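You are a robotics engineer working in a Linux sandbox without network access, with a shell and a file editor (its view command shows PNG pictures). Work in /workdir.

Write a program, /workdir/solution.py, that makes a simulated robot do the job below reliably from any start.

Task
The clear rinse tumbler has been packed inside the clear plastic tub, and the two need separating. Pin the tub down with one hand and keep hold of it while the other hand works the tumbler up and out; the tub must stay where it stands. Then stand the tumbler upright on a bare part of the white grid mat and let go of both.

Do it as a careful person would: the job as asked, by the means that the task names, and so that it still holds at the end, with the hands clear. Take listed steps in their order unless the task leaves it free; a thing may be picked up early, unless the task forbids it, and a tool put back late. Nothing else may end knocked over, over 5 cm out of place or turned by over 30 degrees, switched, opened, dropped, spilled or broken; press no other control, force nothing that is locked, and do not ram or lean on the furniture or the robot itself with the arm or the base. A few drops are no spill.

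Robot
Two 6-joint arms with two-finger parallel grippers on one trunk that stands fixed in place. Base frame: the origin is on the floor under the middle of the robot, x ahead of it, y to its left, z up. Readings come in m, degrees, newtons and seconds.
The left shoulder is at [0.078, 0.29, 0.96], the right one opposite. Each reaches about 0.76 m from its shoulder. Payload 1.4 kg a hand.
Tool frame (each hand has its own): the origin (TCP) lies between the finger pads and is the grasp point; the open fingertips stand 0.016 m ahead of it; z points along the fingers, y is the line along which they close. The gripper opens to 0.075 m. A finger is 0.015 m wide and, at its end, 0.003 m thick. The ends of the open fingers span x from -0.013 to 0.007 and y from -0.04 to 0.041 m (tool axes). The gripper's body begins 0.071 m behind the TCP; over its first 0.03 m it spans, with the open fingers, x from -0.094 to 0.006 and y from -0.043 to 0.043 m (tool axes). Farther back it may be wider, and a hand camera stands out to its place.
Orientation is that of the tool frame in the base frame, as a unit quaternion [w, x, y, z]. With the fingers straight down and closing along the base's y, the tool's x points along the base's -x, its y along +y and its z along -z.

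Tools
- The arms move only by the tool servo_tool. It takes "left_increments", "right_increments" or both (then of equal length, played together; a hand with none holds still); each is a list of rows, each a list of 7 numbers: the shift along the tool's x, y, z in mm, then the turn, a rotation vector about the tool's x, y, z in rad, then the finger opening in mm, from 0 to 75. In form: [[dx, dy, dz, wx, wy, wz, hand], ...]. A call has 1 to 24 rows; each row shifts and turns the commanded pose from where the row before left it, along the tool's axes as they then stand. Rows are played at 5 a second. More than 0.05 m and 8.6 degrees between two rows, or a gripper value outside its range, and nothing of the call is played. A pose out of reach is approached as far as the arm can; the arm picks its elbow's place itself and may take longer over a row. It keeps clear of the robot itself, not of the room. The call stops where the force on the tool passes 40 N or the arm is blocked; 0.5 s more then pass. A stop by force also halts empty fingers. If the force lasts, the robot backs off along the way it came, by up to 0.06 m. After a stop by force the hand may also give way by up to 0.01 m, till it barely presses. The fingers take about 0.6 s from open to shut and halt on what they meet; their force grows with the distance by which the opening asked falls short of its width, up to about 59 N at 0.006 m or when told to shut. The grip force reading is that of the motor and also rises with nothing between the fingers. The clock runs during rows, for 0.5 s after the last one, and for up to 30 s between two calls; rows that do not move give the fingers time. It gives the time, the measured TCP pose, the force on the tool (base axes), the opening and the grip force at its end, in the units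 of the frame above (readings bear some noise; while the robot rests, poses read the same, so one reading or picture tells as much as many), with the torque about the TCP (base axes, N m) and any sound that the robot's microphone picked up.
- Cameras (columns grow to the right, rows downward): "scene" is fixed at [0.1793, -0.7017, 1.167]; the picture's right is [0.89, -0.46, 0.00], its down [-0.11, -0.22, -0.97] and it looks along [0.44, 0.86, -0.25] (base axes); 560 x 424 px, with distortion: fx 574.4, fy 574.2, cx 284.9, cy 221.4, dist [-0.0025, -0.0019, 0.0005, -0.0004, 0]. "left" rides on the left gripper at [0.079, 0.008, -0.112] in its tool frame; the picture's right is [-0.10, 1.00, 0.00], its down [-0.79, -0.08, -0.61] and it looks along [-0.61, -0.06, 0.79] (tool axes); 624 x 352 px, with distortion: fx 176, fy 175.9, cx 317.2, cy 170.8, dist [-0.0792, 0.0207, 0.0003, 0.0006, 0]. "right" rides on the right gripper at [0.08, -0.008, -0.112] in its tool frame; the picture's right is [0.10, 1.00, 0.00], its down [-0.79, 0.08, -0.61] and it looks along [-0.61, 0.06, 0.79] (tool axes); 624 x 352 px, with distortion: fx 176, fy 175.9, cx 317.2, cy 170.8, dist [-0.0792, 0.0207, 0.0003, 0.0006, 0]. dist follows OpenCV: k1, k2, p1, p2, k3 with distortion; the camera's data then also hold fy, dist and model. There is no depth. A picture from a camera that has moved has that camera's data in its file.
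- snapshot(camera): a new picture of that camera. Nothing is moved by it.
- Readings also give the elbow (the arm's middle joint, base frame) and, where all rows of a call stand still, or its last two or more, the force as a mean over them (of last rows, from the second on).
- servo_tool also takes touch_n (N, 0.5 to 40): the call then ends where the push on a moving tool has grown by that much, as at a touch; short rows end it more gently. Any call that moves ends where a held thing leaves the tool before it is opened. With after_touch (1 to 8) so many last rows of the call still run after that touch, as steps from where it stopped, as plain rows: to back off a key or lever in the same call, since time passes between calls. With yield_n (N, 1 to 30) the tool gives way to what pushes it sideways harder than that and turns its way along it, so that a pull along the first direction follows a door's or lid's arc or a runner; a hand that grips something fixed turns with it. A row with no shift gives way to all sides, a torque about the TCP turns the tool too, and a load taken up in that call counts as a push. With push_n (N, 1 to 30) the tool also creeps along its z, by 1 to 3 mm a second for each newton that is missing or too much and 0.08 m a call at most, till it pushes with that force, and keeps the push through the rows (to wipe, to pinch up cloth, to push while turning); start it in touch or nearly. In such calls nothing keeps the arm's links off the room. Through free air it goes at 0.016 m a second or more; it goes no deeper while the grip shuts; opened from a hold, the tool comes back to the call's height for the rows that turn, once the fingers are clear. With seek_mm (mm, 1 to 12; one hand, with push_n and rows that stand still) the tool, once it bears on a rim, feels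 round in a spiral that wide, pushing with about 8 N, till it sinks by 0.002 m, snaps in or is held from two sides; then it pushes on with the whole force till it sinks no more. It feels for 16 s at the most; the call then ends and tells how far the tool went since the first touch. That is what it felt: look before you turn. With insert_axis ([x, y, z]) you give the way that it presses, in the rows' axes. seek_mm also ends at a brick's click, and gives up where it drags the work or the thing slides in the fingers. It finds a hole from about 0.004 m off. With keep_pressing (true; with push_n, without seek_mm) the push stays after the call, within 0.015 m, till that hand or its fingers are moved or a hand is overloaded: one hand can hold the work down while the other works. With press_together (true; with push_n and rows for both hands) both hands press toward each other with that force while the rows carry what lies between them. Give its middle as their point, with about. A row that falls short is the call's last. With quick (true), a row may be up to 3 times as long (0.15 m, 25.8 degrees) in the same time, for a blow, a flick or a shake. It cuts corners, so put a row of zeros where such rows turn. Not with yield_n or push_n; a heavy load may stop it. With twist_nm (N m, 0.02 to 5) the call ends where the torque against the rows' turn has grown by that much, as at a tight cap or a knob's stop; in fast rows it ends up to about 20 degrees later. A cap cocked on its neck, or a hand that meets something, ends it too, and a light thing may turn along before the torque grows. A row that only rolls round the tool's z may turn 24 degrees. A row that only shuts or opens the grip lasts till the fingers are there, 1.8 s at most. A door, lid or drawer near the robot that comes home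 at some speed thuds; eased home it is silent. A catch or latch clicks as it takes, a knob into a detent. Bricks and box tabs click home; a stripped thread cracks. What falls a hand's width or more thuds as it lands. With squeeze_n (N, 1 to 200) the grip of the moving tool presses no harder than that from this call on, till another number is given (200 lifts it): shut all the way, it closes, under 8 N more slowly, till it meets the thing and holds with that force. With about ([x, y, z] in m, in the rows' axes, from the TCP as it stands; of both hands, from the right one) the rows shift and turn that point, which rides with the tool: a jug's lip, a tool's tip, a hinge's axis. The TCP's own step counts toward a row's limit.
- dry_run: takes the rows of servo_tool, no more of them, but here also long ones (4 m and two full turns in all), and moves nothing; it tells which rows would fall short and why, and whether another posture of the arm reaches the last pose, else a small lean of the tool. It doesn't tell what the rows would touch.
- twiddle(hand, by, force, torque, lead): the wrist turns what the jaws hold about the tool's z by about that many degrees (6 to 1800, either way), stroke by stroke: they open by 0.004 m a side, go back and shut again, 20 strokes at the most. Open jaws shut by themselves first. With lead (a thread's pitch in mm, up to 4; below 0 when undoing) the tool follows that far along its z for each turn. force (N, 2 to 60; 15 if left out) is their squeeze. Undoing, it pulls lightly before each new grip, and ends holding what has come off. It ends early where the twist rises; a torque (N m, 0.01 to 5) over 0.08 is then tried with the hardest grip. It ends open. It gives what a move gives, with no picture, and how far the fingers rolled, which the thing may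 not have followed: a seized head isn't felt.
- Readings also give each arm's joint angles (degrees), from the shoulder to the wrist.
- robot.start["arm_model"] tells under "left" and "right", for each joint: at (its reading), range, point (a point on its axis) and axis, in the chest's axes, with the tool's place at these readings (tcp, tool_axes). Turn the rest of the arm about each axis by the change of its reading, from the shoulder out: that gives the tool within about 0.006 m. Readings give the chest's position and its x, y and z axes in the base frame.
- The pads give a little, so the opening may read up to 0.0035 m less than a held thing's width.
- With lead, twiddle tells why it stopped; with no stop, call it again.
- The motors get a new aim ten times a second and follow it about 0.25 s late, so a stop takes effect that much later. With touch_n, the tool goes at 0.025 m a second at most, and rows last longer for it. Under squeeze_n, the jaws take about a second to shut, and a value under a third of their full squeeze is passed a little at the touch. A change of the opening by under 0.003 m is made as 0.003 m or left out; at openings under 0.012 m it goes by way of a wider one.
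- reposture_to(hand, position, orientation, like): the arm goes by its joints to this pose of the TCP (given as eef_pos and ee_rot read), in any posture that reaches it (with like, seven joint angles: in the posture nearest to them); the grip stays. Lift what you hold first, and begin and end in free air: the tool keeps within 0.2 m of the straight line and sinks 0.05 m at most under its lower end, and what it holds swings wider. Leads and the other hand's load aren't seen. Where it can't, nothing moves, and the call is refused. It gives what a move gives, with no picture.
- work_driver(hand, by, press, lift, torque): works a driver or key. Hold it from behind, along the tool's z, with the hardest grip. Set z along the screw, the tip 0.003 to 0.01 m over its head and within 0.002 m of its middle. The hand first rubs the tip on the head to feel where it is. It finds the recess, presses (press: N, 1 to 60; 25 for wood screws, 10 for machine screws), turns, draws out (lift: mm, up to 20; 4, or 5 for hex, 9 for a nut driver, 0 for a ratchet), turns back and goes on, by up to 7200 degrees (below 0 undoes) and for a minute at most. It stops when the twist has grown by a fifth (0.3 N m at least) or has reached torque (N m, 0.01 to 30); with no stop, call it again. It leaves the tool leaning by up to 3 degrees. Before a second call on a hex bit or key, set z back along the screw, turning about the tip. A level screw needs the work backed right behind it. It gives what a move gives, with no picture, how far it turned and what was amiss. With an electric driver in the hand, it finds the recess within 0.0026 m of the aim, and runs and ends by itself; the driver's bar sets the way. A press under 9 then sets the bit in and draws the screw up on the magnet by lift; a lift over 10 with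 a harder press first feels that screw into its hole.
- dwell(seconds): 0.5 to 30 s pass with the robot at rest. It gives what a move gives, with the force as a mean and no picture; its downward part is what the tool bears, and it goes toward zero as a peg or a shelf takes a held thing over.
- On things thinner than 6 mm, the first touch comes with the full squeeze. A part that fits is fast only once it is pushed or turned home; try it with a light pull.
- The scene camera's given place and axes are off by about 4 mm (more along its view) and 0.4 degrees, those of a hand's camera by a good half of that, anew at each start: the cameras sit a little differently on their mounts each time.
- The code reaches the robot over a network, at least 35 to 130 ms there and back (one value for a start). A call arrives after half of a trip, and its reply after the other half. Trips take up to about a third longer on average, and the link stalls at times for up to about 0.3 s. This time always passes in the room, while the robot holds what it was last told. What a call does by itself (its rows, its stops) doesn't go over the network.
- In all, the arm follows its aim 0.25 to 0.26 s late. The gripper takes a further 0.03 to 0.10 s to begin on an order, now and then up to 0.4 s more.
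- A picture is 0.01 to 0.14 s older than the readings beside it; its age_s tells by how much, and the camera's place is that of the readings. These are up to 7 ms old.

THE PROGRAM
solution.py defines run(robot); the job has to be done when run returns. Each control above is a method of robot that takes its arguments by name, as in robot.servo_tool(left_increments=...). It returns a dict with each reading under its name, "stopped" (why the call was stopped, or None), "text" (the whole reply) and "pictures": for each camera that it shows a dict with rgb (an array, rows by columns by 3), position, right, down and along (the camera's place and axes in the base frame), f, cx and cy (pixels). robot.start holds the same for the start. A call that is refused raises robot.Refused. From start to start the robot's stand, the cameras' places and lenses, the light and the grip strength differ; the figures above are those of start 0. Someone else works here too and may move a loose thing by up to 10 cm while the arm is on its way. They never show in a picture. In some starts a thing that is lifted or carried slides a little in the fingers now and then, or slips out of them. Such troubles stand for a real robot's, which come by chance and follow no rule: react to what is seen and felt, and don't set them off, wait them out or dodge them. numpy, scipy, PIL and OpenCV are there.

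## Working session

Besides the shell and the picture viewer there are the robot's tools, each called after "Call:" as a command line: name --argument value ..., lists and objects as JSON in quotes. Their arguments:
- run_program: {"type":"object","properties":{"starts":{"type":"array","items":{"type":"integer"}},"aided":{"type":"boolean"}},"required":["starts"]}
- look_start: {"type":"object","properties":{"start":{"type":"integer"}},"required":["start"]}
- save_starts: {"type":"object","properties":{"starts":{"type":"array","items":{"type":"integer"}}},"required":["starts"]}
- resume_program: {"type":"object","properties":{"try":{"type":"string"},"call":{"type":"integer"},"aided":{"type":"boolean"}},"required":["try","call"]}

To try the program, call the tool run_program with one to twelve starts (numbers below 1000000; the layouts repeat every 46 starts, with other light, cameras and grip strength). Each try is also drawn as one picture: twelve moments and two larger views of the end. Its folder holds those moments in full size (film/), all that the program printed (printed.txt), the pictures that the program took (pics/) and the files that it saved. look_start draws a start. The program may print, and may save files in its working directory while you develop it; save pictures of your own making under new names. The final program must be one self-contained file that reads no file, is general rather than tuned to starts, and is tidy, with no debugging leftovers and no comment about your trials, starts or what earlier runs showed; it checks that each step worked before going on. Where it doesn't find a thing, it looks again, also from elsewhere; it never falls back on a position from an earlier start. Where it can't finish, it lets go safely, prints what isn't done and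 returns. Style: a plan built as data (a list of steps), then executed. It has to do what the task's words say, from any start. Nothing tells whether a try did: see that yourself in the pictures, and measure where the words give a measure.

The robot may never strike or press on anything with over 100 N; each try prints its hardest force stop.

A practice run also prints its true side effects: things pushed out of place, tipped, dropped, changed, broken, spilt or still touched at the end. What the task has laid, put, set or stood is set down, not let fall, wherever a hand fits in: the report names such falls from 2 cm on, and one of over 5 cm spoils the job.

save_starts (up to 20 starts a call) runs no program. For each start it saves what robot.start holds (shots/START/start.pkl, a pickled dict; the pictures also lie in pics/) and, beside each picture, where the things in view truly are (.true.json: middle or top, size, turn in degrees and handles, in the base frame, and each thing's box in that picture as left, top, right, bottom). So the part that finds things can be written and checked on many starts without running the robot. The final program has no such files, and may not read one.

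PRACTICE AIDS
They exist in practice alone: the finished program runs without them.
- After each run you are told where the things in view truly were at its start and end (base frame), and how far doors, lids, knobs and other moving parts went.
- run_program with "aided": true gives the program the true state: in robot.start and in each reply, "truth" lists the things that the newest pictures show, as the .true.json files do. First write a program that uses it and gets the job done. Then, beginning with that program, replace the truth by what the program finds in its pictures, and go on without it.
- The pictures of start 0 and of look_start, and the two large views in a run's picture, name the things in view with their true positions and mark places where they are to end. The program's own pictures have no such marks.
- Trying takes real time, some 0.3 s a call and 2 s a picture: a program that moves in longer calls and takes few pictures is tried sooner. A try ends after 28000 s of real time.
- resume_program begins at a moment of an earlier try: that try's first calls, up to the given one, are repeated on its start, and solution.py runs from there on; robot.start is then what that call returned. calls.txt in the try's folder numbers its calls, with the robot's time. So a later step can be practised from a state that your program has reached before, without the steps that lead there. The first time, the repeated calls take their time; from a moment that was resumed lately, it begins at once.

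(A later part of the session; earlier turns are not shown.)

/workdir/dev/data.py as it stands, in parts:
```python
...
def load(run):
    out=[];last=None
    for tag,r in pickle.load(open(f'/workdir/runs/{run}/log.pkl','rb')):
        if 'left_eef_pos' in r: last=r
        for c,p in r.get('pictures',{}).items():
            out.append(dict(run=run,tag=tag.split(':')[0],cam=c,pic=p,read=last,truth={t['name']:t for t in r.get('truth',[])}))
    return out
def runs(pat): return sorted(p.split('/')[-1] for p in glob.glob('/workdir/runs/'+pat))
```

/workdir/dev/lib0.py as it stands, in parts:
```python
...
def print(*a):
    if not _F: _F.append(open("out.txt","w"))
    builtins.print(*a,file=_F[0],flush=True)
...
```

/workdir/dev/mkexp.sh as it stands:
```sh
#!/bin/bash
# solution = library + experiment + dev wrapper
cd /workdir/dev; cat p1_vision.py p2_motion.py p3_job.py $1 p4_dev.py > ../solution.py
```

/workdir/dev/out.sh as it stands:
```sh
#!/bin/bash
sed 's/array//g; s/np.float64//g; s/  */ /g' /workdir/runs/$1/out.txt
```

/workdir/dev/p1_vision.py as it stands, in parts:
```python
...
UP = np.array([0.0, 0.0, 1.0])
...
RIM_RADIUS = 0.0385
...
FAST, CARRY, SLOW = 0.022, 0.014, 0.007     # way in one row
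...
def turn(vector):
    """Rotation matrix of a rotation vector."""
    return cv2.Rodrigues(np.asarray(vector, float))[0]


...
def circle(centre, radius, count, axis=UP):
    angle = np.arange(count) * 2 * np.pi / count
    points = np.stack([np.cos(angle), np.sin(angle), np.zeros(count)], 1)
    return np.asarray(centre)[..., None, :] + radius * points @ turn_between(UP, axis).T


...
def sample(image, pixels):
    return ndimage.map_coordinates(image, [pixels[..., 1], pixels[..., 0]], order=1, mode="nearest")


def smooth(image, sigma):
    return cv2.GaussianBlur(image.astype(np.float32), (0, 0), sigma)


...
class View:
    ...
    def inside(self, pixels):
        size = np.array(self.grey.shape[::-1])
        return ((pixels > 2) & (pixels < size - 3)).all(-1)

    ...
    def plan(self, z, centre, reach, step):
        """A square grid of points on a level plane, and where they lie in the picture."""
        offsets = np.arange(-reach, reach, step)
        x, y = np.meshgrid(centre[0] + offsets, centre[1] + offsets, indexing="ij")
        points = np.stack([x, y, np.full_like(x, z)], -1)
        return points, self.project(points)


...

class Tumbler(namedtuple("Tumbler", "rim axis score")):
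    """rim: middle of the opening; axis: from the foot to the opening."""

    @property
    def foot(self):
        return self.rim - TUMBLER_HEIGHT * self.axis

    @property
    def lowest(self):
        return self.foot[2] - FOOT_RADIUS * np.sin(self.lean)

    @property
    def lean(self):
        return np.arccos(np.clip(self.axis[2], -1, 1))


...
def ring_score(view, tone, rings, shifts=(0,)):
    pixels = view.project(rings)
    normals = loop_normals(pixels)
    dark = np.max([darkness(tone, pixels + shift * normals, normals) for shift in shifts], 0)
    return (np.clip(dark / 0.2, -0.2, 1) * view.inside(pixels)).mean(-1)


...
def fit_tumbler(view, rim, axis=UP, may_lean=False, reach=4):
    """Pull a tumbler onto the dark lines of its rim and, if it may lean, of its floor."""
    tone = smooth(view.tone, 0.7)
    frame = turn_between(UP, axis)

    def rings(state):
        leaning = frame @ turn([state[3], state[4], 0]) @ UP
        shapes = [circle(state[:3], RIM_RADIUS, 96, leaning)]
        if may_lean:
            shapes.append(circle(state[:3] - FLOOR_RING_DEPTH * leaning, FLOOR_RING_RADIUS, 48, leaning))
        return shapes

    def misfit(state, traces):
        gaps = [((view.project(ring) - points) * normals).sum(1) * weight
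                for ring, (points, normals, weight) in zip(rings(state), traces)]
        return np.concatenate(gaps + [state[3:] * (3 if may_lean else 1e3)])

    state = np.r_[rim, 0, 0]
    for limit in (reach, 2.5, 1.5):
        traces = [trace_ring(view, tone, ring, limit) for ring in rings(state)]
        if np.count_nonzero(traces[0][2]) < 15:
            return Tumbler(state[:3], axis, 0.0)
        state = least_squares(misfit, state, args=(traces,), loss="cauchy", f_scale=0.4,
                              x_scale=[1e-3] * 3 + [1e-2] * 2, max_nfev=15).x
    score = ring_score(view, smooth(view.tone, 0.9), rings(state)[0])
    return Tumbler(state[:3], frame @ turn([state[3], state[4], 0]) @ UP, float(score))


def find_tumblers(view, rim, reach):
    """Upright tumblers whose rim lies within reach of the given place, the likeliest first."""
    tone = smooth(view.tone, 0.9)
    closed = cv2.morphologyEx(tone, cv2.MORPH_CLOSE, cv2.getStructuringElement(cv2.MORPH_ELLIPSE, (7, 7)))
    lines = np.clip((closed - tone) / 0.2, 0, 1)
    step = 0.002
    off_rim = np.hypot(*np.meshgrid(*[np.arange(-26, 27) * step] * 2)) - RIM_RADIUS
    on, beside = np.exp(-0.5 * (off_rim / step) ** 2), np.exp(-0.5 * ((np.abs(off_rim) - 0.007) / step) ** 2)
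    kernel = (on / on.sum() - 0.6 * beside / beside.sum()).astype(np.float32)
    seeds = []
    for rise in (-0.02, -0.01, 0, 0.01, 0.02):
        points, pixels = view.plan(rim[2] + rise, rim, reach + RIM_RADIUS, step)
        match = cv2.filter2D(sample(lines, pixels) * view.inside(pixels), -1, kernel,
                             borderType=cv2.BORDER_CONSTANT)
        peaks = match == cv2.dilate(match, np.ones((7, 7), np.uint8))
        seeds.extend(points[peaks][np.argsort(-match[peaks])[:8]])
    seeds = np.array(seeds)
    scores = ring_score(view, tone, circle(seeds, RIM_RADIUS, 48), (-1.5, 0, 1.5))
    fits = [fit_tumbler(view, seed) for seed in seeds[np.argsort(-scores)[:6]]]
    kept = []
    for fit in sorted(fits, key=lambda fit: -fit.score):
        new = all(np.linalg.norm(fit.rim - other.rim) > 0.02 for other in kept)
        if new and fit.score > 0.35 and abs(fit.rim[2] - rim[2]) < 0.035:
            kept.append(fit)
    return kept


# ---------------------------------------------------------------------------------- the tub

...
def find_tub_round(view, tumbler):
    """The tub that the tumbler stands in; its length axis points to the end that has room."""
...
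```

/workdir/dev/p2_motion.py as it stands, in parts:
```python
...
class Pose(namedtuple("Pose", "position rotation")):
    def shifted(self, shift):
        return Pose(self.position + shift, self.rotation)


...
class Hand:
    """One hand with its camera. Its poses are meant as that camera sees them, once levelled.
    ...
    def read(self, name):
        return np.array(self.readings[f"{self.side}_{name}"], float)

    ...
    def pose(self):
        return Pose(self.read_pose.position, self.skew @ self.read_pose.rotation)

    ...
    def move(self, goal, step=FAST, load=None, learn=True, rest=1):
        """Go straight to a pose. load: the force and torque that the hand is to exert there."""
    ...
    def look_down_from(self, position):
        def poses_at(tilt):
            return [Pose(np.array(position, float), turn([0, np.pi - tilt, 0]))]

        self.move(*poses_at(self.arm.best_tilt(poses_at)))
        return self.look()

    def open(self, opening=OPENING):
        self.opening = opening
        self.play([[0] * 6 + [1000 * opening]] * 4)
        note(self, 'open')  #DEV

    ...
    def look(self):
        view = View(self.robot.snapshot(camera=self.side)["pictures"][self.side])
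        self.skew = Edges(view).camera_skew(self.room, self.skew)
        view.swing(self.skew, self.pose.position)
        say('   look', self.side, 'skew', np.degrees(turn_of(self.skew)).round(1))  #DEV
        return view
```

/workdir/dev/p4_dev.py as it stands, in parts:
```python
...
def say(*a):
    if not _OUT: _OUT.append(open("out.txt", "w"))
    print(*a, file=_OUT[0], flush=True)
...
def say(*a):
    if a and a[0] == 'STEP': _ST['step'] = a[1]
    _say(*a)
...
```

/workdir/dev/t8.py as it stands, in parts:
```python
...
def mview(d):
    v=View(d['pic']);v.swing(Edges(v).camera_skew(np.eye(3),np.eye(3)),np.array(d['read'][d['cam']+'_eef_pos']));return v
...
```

```bash
cd /workdir; tail -3 runs/014_start110/calls.txt; python - <<'E'
import pickle
for run in ('014_start110','015_start110'):
  L=pickle.load(open(f'runs/{run}/log.pkl','rb'))
  for tag,r in [x for x in L if x[0].endswith('servo_tool')][-2:]: print(r['time'],r['right_force'],r['right_eef_pos'],r['left_eef_pos'],r['left_force'],r['left_grip_width'],r['left_grasp_force'],r['stopped'])
E
dev/out.sh 016_start113 | grep "^ #\|STEP" | sed 's/e\[.*g[0-9.]* / /' | sed -n '12,26p'
cd dev; cat > e7.py <<'E'

def run(robot):
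    import pickle
    L=pickle.load(open('/workdir/runs/014_start110/log.pkl','rb'));st=L[0][1]
    robot.start=dict(robot.start,arm_model=st['arm_model']);rd=dict(robot.start)
    h=Hand(robot,rd,'right',np.eye(3));l=Hand(robot,rd,'left',np.eye(3))
    _ST['step']='lean'
    l.look();l.open();l.move(l.pose.shifted(0.04*UP),SLOW);l.look()
    for k in range(3):
        l.look_down_from([0.445,-0.02,0.955]);r=robot.dwell(seconds=5);rd.update(r);say(r['right_force'])
    l.look_down_from([0.445,-0.02,0.90]);l.look_down_from([0.39,0.14,0.97])
E
./mkexp.sh e7.py
```

```text
25 32.2 s servo_tool
26 33.8 s servo_tool
27 36.0 s servo_tool
33.8 [-1.5, 0.1, 8.9] [0.4386, -0.1481, 0.8105] [0.4381, -0.0195, 0.8639] [2.2, -1.6, -11.2] 0.0054 31.6 None
36.0 [0.7, -0.5, 1.1] [0.4408, -0.1453, 0.8128] [0.4574, -0.0391, 0.9549] [-3.7, 3.3, -0.8] 0.0 0.1 stopped in row 6 (left hand): the held thing left the tool; the commanded pose is now the measured one
42.1 [-0.9, 0.4, 22.1] [0.4442, -0.1577, 0.8073] [0.4445, -0.0266, 0.8631] [1.7, -1.9, -11.5] 0.0051 57.1 None
43.7 [-0.5, 0.0, 2.0] [0.4477, -0.1489, 0.8132] [0.4679, -0.0544, 0.9304] [-0.3, 0.2, -0.9] 0.0 44.1 stopped in row 3 (left hand): the held thing left the tool; the commanded pose is now the measured one
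 #14 17.7 r move [ 0.3897 -0.105 0.857 ]  bru[0.395, -0.005, 0.811] y90.0 t0 box[0.395, -0.03, 0.79] y90.0 t0
 #15 19.7 r move [ 0.3895 -0.1081 0.8209]  bru[0.395, -0.005, 0.811] y90.0 t0 box[0.395, -0.03, 0.79] y90.0 t0
 #16 21.0 r move [ 0.3899 -0.1076 0.8086]  bru[0.395, -0.005, 0.811] y90.0 t0 box[0.395, -0.03, 0.79] y90.0 t0
 #17 22.7 r pinch [ 0.3905 -0.1066 0.8072] F[-0.5, -0.9, 2.4] w0.0063 g46.6 bru[0.395, -0.006, 0.812] y90.0 t0 box[0.395, -0.031, 0.79] y90.0 t0
 #18 24.9 r move [ 0.3907 -0.1082 0.8052]  bru[0.395, -0.006, 0.813] y91.0 t0 box[0.395, -0.031, 0.79] y91.0 t0
STEP take hold of the tumbler
 #19 26.1 l pinch [0.393 0.0372 0.8417] F[0.3, 1.5, 0.7] w0.0054 g50.9 bru[0.4, -0.003, 0.813] y87.0 t5 box[0.4, -0.031, 0.79] y88.0 t0
STEP draw the tumbler out
 #21 27.7 l move [0.3943 0.0384 0.8432]  bru[0.4, -0.003, 0.814] y87.0 t5 box[0.4, -0.031, 0.79] y88.0 t0
 #22 28.7 l move [0.3932 0.037 0.8441]  bru[0.4, -0.003, 0.815] y88.0 t5 box[0.399, -0.031, 0.79] y89.0 t0
 #23 29.8 l move [0.3931 0.0371 0.8453]  bru[0.399, -0.003, 0.816] y88.0 t5 box[0.399, -0.031, 0.79] y89.0 t0
 #24 30.8 l move [0.3928 0.0368 0.846 ]  bru[0.399, -0.003, 0.816] y88.0 t5 box[0.399, -0.031, 0.79] y89.0 t0
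 #25 31.9 l move [0.3924 0.0369 0.847 ]  bru[0.399, -0.003, 0.817] y87.0 t5 box[0.399, -0.031, 0.791] y90.0 t0
 #26 33.0 l move [0.3922 0.0366 0.8481]  bru[0.398, -0.003, 0.818] y87.0 t4 box[0.399, -0.031, 0.791] y90.0 t1
 #27 34.0 l move [0.3923 0.0369 0.8501]  bru[0.398, -0.003, 0.819] y87.0 t4 box[0.399, -0.03, 0.791] y90.0 t1
```

Call:
resume_program --try "014_start110" --call 27 --aided true

```text
start 110: the program crashed; ended at 37 s after 3 calls; force stops 0; side effects: scrap box is still touched; picture: runs/018_start110/film.png
truly, at the start (base frame, m): box for scraps middle [0.445, -0.08, 0.79], turned 90.0 degrees; brush glass middle [0.445, -0.055, 0.811], turned 90.0 degrees; grid mat middle [0.654, -0.001, 0.761], turned 90.0 degrees; lid middle [0.37, -0.32, 0.773], turned 90.0 degrees; lid of the pale pink ink cube middle [0.603, 0.21, 0.778], turned 102.0 degrees; pale pink ink cube middle [0.603, 0.21, 0.772], turned 102.0 degrees; lid of the blush ink cube middle [0.646, -0.257, 0.776], turned 60.0 degrees
truly, at the end (base frame, m): box for scraps middle [0.442, -0.072, 0.79], turned 91.0 degrees; brush glass middle [0.442, -0.038, 0.818], turned 91.0 degrees; grid mat middle [0.654, -0.001, 0.761], turned 90.0 degrees; lid middle [0.37, -0.32, 0.773], turned 90.0 degrees; lid of the blush ink cube middle [0.646, -0.257, 0.776], turned 60.0 degrees; blush ink cube middle [0.646, -0.257, 0.77], turned 60.0 degrees; sheet of card with two stamped lilies middle [0.686, -0.055, 0.762], its own corners [[0.824, -0.165, 0.762], [0.827, 0.051, 0.762], [0.548, 0.055, 0.762], [0.544, -0.16, 0.762]], 100% lying open; clear case of red inks middle [0.681, -0.276, 0.766], turned 60.0 degrees; lid of the clear case of red inks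 middle [0.689, -0.281, 0.781], turned to -0.0 degrees (shut 0.0, open 150.0); lid of the vermilion ink cube middle [0.706, -0.291, 0.776], turned 150.0 degrees; oblong acrylic block middle [0.688, 0.102, 0.767], turned 82.0 degrees; lid of the coral ink cube middle [0.747, -0.239, 0.775], turned -46.0 degrees; coral ink cube middle [0.747, -0.239, 0.768], turned -46.0 degrees; lid of the pale pink ink cube middle [0.603, 0.21, 0.778], turned 102.0 degrees; pale pink ink cube middle [0.603, 0.21, 0.772], turned 102.0 degrees; lid of the ruby ink cube middle [0.735, -0.307, 0.776], turned -120.0 degrees
truly, parts that move: lid of the clear case of red inks turns from 0 (shut) to 150 (open) degrees: -0 at the start, -0 to -0 on the way, -0 at the end
Traceback (most recent call last):
  File "solution.py", line 913, in run
    _run(_Spy(robot))
    ~~~~^^^^^^^^^^^^^
  File "solution.py", line 874, in run
    l.look();l.open();l.move(l.pose.shifted(0.04*UP),SLOW);l.look()
                      ~~~~~~^^^^^^^^^^^^^^^^^^^^^^^^^^^^^^
  File "solution.py", line 584, in move
    self.play(rows + [[0] * 6 + [1000 * self.opening]] * rest)
    ~~~~~~~~~^^^^^^^^^^^^^^^^^^^^^^^^^^^^^^^^^^^^^^^^^^^^^^^^^
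  File "solution.py", line 555, in play
    reply = self.robot.servo_tool(**{f"{self.side}_increments": rows}, **options)
  File "solution.py", line 899, in call
    r = getattr(s._r, name)(**kw); _ST['n'] += 1
Refused: row 1 steps farther than a row can; nothing moved
```

Call:
resume_program --try "009_start110" --call 23 --aided true

```text
start 110: the program ran to its end; ended at 59 s after 17 calls; force stops 0; side effects: scrap box is still touched; picture: runs/019_start110/film.png
truly, at the start (base frame, m): box for scraps middle [0.445, -0.08, 0.79], turned 90.0 degrees; brush glass middle [0.445, -0.055, 0.811], turned 90.0 degrees; grid mat middle [0.654, -0.001, 0.761], turned 90.0 degrees; lid middle [0.37, -0.32, 0.773], turned 90.0 degrees; lid of the pale pink ink cube middle [0.603, 0.21, 0.778], turned 102.0 degrees; pale pink ink cube middle [0.603, 0.21, 0.772], turned 102.0 degrees; lid of the blush ink cube middle [0.646, -0.257, 0.776], turned 60.0 degrees
truly, at the end (base frame, m): box for scraps middle [0.441, -0.082, 0.79], turned 92.0 degrees; brush glass middle [0.44, -0.048, 0.82], turned 92.0 degrees; grid mat middle [0.654, -0.001, 0.761], turned 90.0 degrees; lid middle [0.37, -0.32, 0.773], turned 90.0 degrees; lid of the blush ink cube middle [0.646, -0.257, 0.776], turned 60.0 degrees; blush ink cube middle [0.646, -0.257, 0.77], turned 60.0 degrees; sheet of card with two stamped lilies middle [0.686, -0.055, 0.762], its own corners [[0.824, -0.165, 0.762], [0.827, 0.051, 0.762], [0.548, 0.055, 0.762], [0.544, -0.16, 0.762]], 100% lying open; clear case of red inks middle [0.681, -0.276, 0.766], turned 60.0 degrees; lid of the clear case of red inks middle [0.689, -0.281, 0.781], turned to -0.0 degrees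 (shut 0.0, open 150.0); lid of the pale pink ink cube middle [0.603, 0.21, 0.778], turned 102.0 degrees; pale pink ink cube middle [0.603, 0.21, 0.772], turned 102.0 degrees; lid of the vermilion ink cube middle [0.706, -0.291, 0.776], turned 150.0 degrees; lid of the coral ink cube middle [0.747, -0.239, 0.775], turned -46.0 degrees; coral ink cube middle [0.747, -0.239, 0.768], turned -46.0 degrees; sealed pack of lily dies middle [0.613, 0.246, 0.762], turned 86.0 degrees; lid of the ruby ink cube middle [0.735, -0.307, 0.776], turned -120.0 degrees
truly, parts that move: lid of the clear case of red inks turns from 0 (shut) to 150 (open) degrees: -0 at the start, -0 to -0 on the way, -0 at the end
```

```bash
cd /workdir; dev/out.sh 018_start110 | grep -v look; dev/out.sh 019_start110 | grep -v look | tail -4
```

```text
 #2 37.4 l open [ 0.4558 -0.0377 0.9466] F[-0.5, -0.3, -0.7] w0.0264 g0.0 bru[0.442, -0.038, 0.818] y91.0 t15 box[0.442, -0.072, 0.79] y91.0 t0
Traceback (most recent call last):
 File "solution.py", line 913, in run
 _run(_Spy(robot))
 ~~~~^^^^^^^^^^^^^
 File "solution.py", line 874, in run
 File "solution.py", line 584, in move
 self.play(rows + [[0] * 6 + [1000 * self.opening]] * rest)
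 ~~~~~~~~~^^^^^^^^^^^^^^^^^^^^^^^^^^^^^^^^^^^^^^^^^^^^^^^^^
 File "solution.py", line 555, in play
 reply = self.robot.servo_tool(**{f"{self.side}_increments": rows}, **options)
 File "solution.py", line 899, in call
 r = getattr(s._r, name)(**kw); _ST['n'] += 1
Refused: row 1 steps farther than a row can; nothing moved

cpu 0.61162628
[1.5, -0.5, 8.3]
 #14 56.3 l move [ 0.4434 -0.022 0.9037] e[-1.6 -2. 3.7] [-0.3 -0.1 -0.2] F[0.7, -1.1, 1.5] w0.0254 g0.1 bru[0.44, -0.048, 0.82] y92.0 t16 box[0.441, -0.082, 0.79] y92.0 t0
 #16 59.0 l move [0.3909 0.1391 0.9725] e[ 0.9 -0.9 2.5] [-0. -0.1 -0.3] F[2.5, -2.7, 0.3] w0.0254 g0.1 bru[0.44, -0.048, 0.82] y92.0 t17 box[0.441, -0.082, 0.79] y92.0 t0
cpu 1.15300966
```

```bash
cd /workdir/dev; cat > t15.py <<'E'
import sys;sys.path.insert(0,'/workdir/dev');sys.dont_write_bytecode=True
exec(open('p1_vision.py').read()+open('p2_motion.py').read())
import pickle
np.set_printoptions(precision=3,suppress=True,linewidth=200)
say=print;note=lambda *a:None
L=pickle.load(open('/workdir/runs/018_start110/log.pkl','rb'));st=pickle.load(open('/workdir/runs/014_start110/log.pkl','rb'))[0][1]
class R:
    start=dict(L[0][1],arm_model=st['arm_model'])
    def servo_tool(s,**k): print(np.array(k['left_increments']));return dict(stopped=None)
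rd=dict(R.start);h=Hand(R(),rd,'left',np.eye(3));print(h.read_pose,h.command,np.degrees(h.angles),h.read('joint angles'))
rd.update([r for t,r in L if t.endswith('servo_tool')][-1]);print(np.degrees(h.angles),h.read('joint angles'))
h.move(h.pose.shifted(0.04*UP),SLOW)
E
python t15.py
```

```text
Pose(position=array([ 0.437, -0.016,  0.875]), rotation=array([[-0.873,  0.001,  0.488],
       [ 0.002,  1.   ,  0.001],
       [-0.488,  0.002, -0.873]])) Pose(position=array([ 0.437, -0.016,  0.875]), rotation=array([[-0.873,  0.001,  0.488],
       [ 0.002,  1.   ,  0.001],
       [-0.488,  0.002, -0.873]])) [ 43.377  39.015  77.384  41.562 109.632  39.404] [ 43.4  38.9   0.   77.6  41.5 109.6  39.4]
[ 43.39   32.739  74.761  38.779 108.634  39.399] [ 43.4  32.7   0.   74.8  38.8 108.6  39.4]
[[-56.148 -21.979 -61.268   0.139  -0.142  -0.068  26.   ]
 [ -5.402  -1.306  -7.181   0.003  -0.003  -0.001  26.   ]
 [ -5.119  -1.231  -6.821   0.     -0.     -0.     26.   ]
 [ -3.638  -0.906  -4.779  -0.003   0.003   0.001  26.   ]
 [ -1.858  -0.527  -2.297  -0.005   0.006   0.003  26.   ]
 [ -0.698  -0.259  -0.724  -0.004   0.005   0.002  26.   ]
 [  0.      0.      0.      0.      0.      0.     26.   ]]
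```

```bash
cd /workdir/dev; python - <<'E'
s=open('p1_vision.py').read()
a=s.index("    score = ring_score(view, smooth(view.tone, 0.9), rings(state)[0])");b=s.index("def find_tumblers")
s=s[:a]+'''    tone = smooth(view.tone, 0.9)
    rim_line, floor_line = rings(state, True)
    score = ring_score(view, tone, rim_line) + FLOOR_RING_SHARE * max(ring_score(view, tone, floor_line), 0)
    return Tumbler(state[:3], frame @ turn([state[3], state[4], 0]) @ UP, float(score))


def fit_leaning(view, upright, lean_axis):
    """A tumbler in the tub can rock about the tub's cross axis; try some leans against upright."""
    fits = [fit_tumbler(view, upright.rim, turn(lean_axis * lean) @ UP, may_lean=True, reach=6)
            for lean in np.radians([-16, -8, 0, 8, 16])]
    best = max(fits, key=lambda fit: fit.score)
    return best if best.lean > np.radians(2.5) and best.score > upright.score + 0.05 else upright


'''+s[b:]
s=s.replace('''    def rings(state):
''','''    def rings(state, with_floor=may_lean):
''').replace('''        if may_lean:
            shapes''','''        if with_floor:
            shapes''')
s=s.replace("FLOOR_RING_SHARE * ","0.5 * ")
s=s.replace('''    fits = [fit_tumbler(view, seed) for seed in seeds[np.argsort(-scores)[:6]]]
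    kept = []
    for fit in sorted(fits, key=lambda fit: -fit.score):
        new = all(np.linalg.norm(fit.rim - other.rim) > 0.02 for other in kept)
        if new and fit.score > 0.35 and abs(fit.rim[2] - rim[2]) < 0.035:
            kept.append(fit)
    return kept
''','''    fits = [fit_tumbler(view, seed) for seed in seeds[np.argsort(-scores)[:6]]]
    kept = []
    for fit in sorted(fits, key=lambda fit: -fit.score):
        if fit.score > 0.25 and all(np.linalg.norm(fit.rim - other.rim) > 0.02 for other in kept):
            kept.append(fit)
    fits = [fit_leaning(view, fit, lean_axis) for fit in kept[:3]]
    return sorted((fit for fit in fits if abs(fit.rim[2] - rim[2]) < 0.035), key=lambda fit: -fit.score)
''')
s=s.replace('''def find_tumblers(view, rim, reach):
    """Upright tumblers whose''','''def find_tumblers(view, rim, reach, lean_axis=np.array([1.0, 0, 0])):
    """Standing tumblers whose''')
open('p1_vision.py','w').write(s)
E
cat > t16.py <<'E'
import sys;sys.path.insert(0,'/workdir/dev')
from t8 import *
for run in ['008_start110','009_start110','019_start110','018_start110','016_start112','017_start114']:
    D=[d for d in load(run) if d['cam']!='scene' and d['tag']!='start']
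    if run[:3] in('008','009'):D=D[-1:]
    for d in D:
        if 'brush glass' not in d['truth'] or 'bare' in d['tag']:continue
        tr=d['truth']['brush glass'];g=np.array(tr['centre']);v=mview(d);t0=time.time()
        if g[2]>0.825:continue
        fs=find_tumblers(v,g+[0,0,0.046],0.05);o=f"{run[:3]} {d['tag'][:14]:14} {d['cam'][0]} z{d['read'][d['cam']+'_eef_pos'][2]:.2f} true t{tr['tilt']}"
        for f in fs[:2]:
            tb=find_tub_round(v,f);o+=f" | {((f.rim+f.foot)/2-g)*1000} lean{np.degrees(f.axis[:2])} s{f.score:.2f} tub{tb.score:.2f}"
        print(o,f'{time.time()-t0:.1f}s')
E
python t16.py
```

```text
008 take hold of t l z0.95 true t9 | [ 0.4 -5.2  6.1] lean[-0.6  8.6] s0.95 tub0.67 | [ 0.4 -5.1  6.1] lean[-0.6  8.5] s0.95 tub0.67 0.7s
009 take hold of t l z0.95 true t9 | [ 1.5 -9.1  6.4] lean[-1.2 10.2] s0.93 tub0.52 | [ 1.4 -8.8  6.4] lean[-1.1 10. ] s0.92 tub0.52 0.7s
019 lean           l z0.95 true t9 | [ 1.4 -6.4  5.4] lean[-1.1  9. ] s0.94 tub0.64 | [ 1.4 -6.4  5.4] lean[-1.1  9. ] s0.94 tub0.64 0.7s
019 lean           l z0.99 true t12 | [ 2.  -4.5  4.8] lean[-1.3 12. ] s1.03 tub0.43 | [ 2.  -4.5  4.8] lean[-1.3 12. ] s1.03 tub0.43 0.7s
019 lean           l z0.96 true t14 | [ 2.3 -5.4  5. ] lean[-1.8 13. ] s1.00 tub0.57 | [ 2.3 -5.4  5. ] lean[-1.8 13.1] s1.00 tub0.57 0.7s
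019 lean           l z0.95 true t15 | [ 0.5 -5.9  5.9] lean[-1.1 15. ] s1.01 tub0.56 | [ 0.6 -5.9  5.7] lean[-1.1 14.9] s1.00 tub0.56 0.8s
019 lean           l z0.95 true t16 | [ 0.3 -5.3  6.4] lean[-1.1 15.3] s1.04 tub0.60 | [ 0.1 -5.1  6.6] lean[-1.  15.2] s1.04 tub0.60 0.8s
019 lean           l z0.90 true t16 | [ 1.2 -5.3  4. ] lean[-0.9 16.2] s0.86 tub0.68 | [-18.7  15.   23.4] lean[ 2.  5.] s0.39 tub0.33 0.8s
019 lean           l z0.97 true t17 | [ 46.5 -52.7 -23.9] lean[-0. -0.] s0.28 tub0.41 0.5s
016 find the tub   l z0.97 true t0 | [ -2.9 -10.4  10.2] lean[ 0. -0.] s0.78 tub0.55 0.4s
016 find the tub   r z0.97 true t0 | [-0.9 -1.3 -0.5] lean[ 0. -0.] s0.74 tub0.61 0.4s
016 reach for the  l z0.95 true t0 | [ -5.8 -11.3  16.1] lean[-0. -0.] s0.83 tub0.77 0.4s
016 reach for the  l z0.97 true t0 | [ -6.3 -11.8  16.9] lean[-0. -0.] s0.95 tub0.75 0.4s
016 reach for the  l z0.91 true t0 | [ -5.9 -12.4  15.1] lean[-0. -0.] s0.94 tub0.58 | [ 16.  -27.1  -4.1] lean[ 0.  0.] s0.25 tub0.38 0.8s
016 pin the tub    r z0.93 true t0 | [-1.9 -2.3  0.3] lean[-0. -0.] s0.79 tub0.81 0.4s
016 take hold of t l z0.86 true t6 0.1s
016 set it down    l z0.86 true t1 | [-3.  -5.8 14.1] lean[-0.  0.] s0.26 tub0.39 0.4s
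016 let go of the  l z0.98 true t0 | [-3.5 -5.3 16.3] lean[-0.  0.] s0.84 tub0.41 0.4s
016 let go of the  r z0.91 true t0 | [ 1.3  0.9 -0. ] lean[-0. -0.] s0.37 tub0.51 0.4s
017 find the tub   l z0.97 true t0 | [ 2.7 -0.8  4.1] lean[-0.  0.] s0.97 tub0.81 0.4s
017 reach for the  l z0.96 true t0 | [-0.3 -3.5  6. ] lean[-0.  0.] s1.07 tub0.78 0.4s
017 reach for the  l z0.90 true t0 | [-0.  -3.9  4. ] lean[-0. -0.] s0.87 tub0.72 0.4s
017 pin the tub    r z0.92 true t0 | [-1.9  1.6  2.8] lean[-0. -0.] s0.82 tub0.82 0.4s
017 take hold of t l z0.85 true t2 | [-5.1  2.3  7.7] lean[-0.  0.] s0.34 tub0.46 0.5s
017 set it down    l z0.84 true t0 | [ 2.8  1.3  3.6] lean[-0.  0.] s0.48 tub0.32 0.5s
017 let go of the  l z0.94 true t0 | [ 1.9  1.   8.6] lean[-0.  0.] s0.83 tub0.43 0.5s
017 let go of the  r z0.91 true t0 | [  5.   32.    5.9] lean[ 11.   9.] s0.45 tub0.51 0.4s
```

```bash
cd /workdir/dev; python - <<'E'
s=open('p1_vision.py').read()
a=s.index("def fit_leaning");b=s.index("# ---------------------------------------------------------------------------------- the tub")
s=s[:a]+'''def rim_seeds(view, rim, reach):
    """Places and axes at which a ring as wide as the rim lies on dark lines, the best first."""
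    tone = smooth(view.tone, 0.9)
    closed = cv2.morphologyEx(tone, cv2.MORPH_CLOSE, cv2.getStructuringElement(cv2.MORPH_ELLIPSE, (7, 7)))
    lines = np.clip((closed - tone) / 0.2, 0, 1)
    cell, border = np.array([0.005, 0.002, 0.002]), np.array([3, 20, 20])
    points, layers = [], []
    for level in range(-8, 9):
        grid, pixels = view.plan(rim[2] + level * cell[0], rim, reach + border[1] * cell[1], cell[1])
        layer = sample(lines, pixels) * view.inside(pixels)
        layers.append(smooth(layer, 0.8) - 0.6 * smooth(layer, 4))
        points.append(grid)
    layers = np.array(layers)

    def window(volume, offset):
        return volume[tuple(slice(edge + shift, size - edge + shift)
                            for edge, shift, size in zip(border, offset, layers.shape))]

    centres, seeds = window(np.array(points), (0, 0, 0)), []
    for axis in LEANING_AXES:
        offsets = np.round(np.roll(circle(np.zeros(3), RIM_RADIUS, 48, axis), 1, 1) / cell).astype(int)
        match = sum(window(layers, offset) for offset in offsets)
        for _ in range(3):
            peak = np.unravel_index(match.argmax(), match.shape)
            seeds.append((match[peak], centres[peak], axis))
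            match[:, np.linalg.norm(centres[peak[0]] - centres[peak], axis=-1) < 0.02] = -np.inf
    return [seed[1:] for seed in sorted(seeds, key=lambda seed: -seed[0])]


def find_tumblers(view, rim, reach):
    """Standing or leaning tumblers whose rim is within reach of a place, the likeliest first."""
    fits = [fit_tumbler(view, centre, axis, may_lean=True) for centre, axis in rim_seeds(view, rim, reach)[:10]]
    kept = []
    for fit in sorted(fits, key=lambda fit: -fit.score):
        if fit.score > 0.4 and all(np.linalg.norm(fit.rim - other.rim) > 0.02 for other in kept):
            kept.append(upright_unless_leaning(view, fit))
    return kept[:3]


def upright_unless_leaning(view, fit):
    upright = fit_tumbler(view, fit.rim)
    return fit if fit.lean > np.radians(2.5) and fit.score > upright.score + 0.05 else upright


'''+s[b:]
s=s.replace('''class Tumbler(namedtuple''','''LEANING_AXES = [turn([lean, 0, 0]) @ UP for lean in np.radians([0, -8, 8, -16, 16])]


class Tumbler(namedtuple''')
open('p1_vision.py','w').write(s)
E
cat > t16.py <<'E'
import sys;sys.path.insert(0,'/workdir/dev')
from t8 import *
from multiprocessing import Pool
def one(run):
    out=[]
    D=[d for d in load(run) if d['cam']!='scene']
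    if run[:3] in('008','009'):D=D[-1:]
    for d in D:
        if 'brush glass' not in d['truth'] or d['tag'][:4] in('find'[:0]+'mat','take','set ','draw','carr','star') or 'bare' in d['tag'] or (d['tag'],d['cam'])==('lo','right') or 'the tub' in d['tag'] and 'let' in d['tag']:continue
        tr=d['truth']['brush glass'];g=np.array(tr['centre']);v=mview(d);t0=time.time();z=d['read'][d['cam']+'_eef_pos'][2]
        far=d['tag'] in('survey','find the tub') or run[:3]=='019'
        fs=find_tumblers(v,np.array([0.44,0,0.857]) if far else g+[0,0,0.046],0.28 if far else 0.05)
        rec=[(np.linalg.norm((f.rim+f.foot)/2-g)<0.028,round(f.score,2),round(find_tub_round(v,f).score,2),round(np.degrees(f.lean))) for f in fs]
        out.append((run[:3]+run[-3:],d['tag'][:6],d['cam'][0],tr['tilt'],rec,time.time()-t0))
    return out
if __name__=='__main__':
    R=sum(Pool(2).map(one,runs('007*')+runs('008*')+runs('009*')+runs('019*')+runs('016*')+runs('017*')),[])
    from collections import defaultdict
    G=defaultdict(list)
    for r in R:
        ok=[x for x in r[4] if x[0]]
        if not r[4] or not r[4][0][0] or abs(r[4][0][3]-r[3])>2: print('ODD',r[:5])
        if ok:G[r[1:3]].append(ok[0][1:3]+(ok[0][1]+ok[0][2],r[5]))
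        for x in r[4]:
            if not x[0]:G['false'].append(x[1:3]+(x[1]+x[2],0))
    np.set_printoptions(precision=2)
    for k,a in G.items():print(k,len(a),'min',np.min(a,0),'med',np.median(a,0),'max',np.max(a,0))
E
time python t16.py
```

```text
ODD ('007100', 'survey', 'l', 0, [(np.False_, 0.99, 0.19, 24), (np.False_, 0.76, 0.22, 25), (np.True_, 0.61, 0.8, 0)])
ODD ('016111', 'let go', 'l', 0, [(np.True_, 0.94, 0.63, 4), (np.False_, 0.52, 0.34, 13), (np.False_, 0.4, 0.46, 11)])
ODD ('017112', 'find t', 'r', 0, [(np.False_, 0.86, 0.53, 20), (np.True_, 0.78, 0.61, 0), (np.False_, 0.51, 0.29, 26)])
ODD ('017112', 'let go', 'l', 0, [(np.True_, 0.84, 0.33, 3), (np.True_, 0.6, 0.5, 0), (np.False_, 0.43, 0.58, 16)])
('survey', 'l') 10 min [ 0.61  0.51  1.32  0.62] med [ 0.87  0.78  1.61  0.86] max [ 1.01  0.84  1.84  0.93]
false 57 min [ 0.4   0.19  0.64  0.  ] med [ 0.45  0.41  0.87  0.  ] max [ 0.99  0.71  1.7   0.  ]
('survey', 'r') 10 min [ 0.9   0.61  1.51  0.61] med [ 0.98  0.74  1.71  0.67] max [ 1.03  0.81  1.83  0.92]
('hi', 'r') 10 min [ 0.9   0.77  1.72  0.47] med [ 1.02  0.83  1.84  0.72] max [ 1.08  0.85  1.93  0.77]
('hi', 'l') 10 min [ 0.81  0.63  1.51  0.44] med [ 0.96  0.77  1.72  0.7 ] max [ 1.01  0.85  1.82  0.75]
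('lo', 'l') 10 min [ 0.73  0.54  1.38  0.46] med [ 0.83  0.69  1.52  0.66] max [ 0.89  0.78  1.6   0.75]
('lean', 'l') 7 min [ 0.77  0.43  1.46  0.65] med [ 1.    0.6   1.57  0.71] max [ 1.04  0.74  1.64  0.96]
('find t', 'l') 8 min [ 0.69  0.55  1.32  0.64] med [ 0.86  0.75  1.55  0.85] max [ 0.97  0.81  1.78  0.99]
('reach ', 'l') 18 min [ 0.74  0.55  1.39  0.46] med [ 0.89  0.71  1.59  0.68] max [ 1.1   0.87  1.85  0.74]
('pin th', 'r') 8 min [ 0.75  0.66  1.45  0.46] med [ 0.8   0.76  1.58  0.52] max [ 0.88  0.82  1.65  0.6 ]
('let go', 'l') 5 min [ 0.83  0.33  1.17  0.74] med [ 0.84  0.43  1.26  0.75] max [ 0.94  0.63  1.57  0.81]
('find t', 'r') 2 min [ 0.75  0.61  1.36  0.77] med [ 0.77  0.61  1.38  0.82] max [ 0.78  0.61  1.39  0.87]
real	0m41.629s
user	1m12.383s
sys	0m2.274s
```

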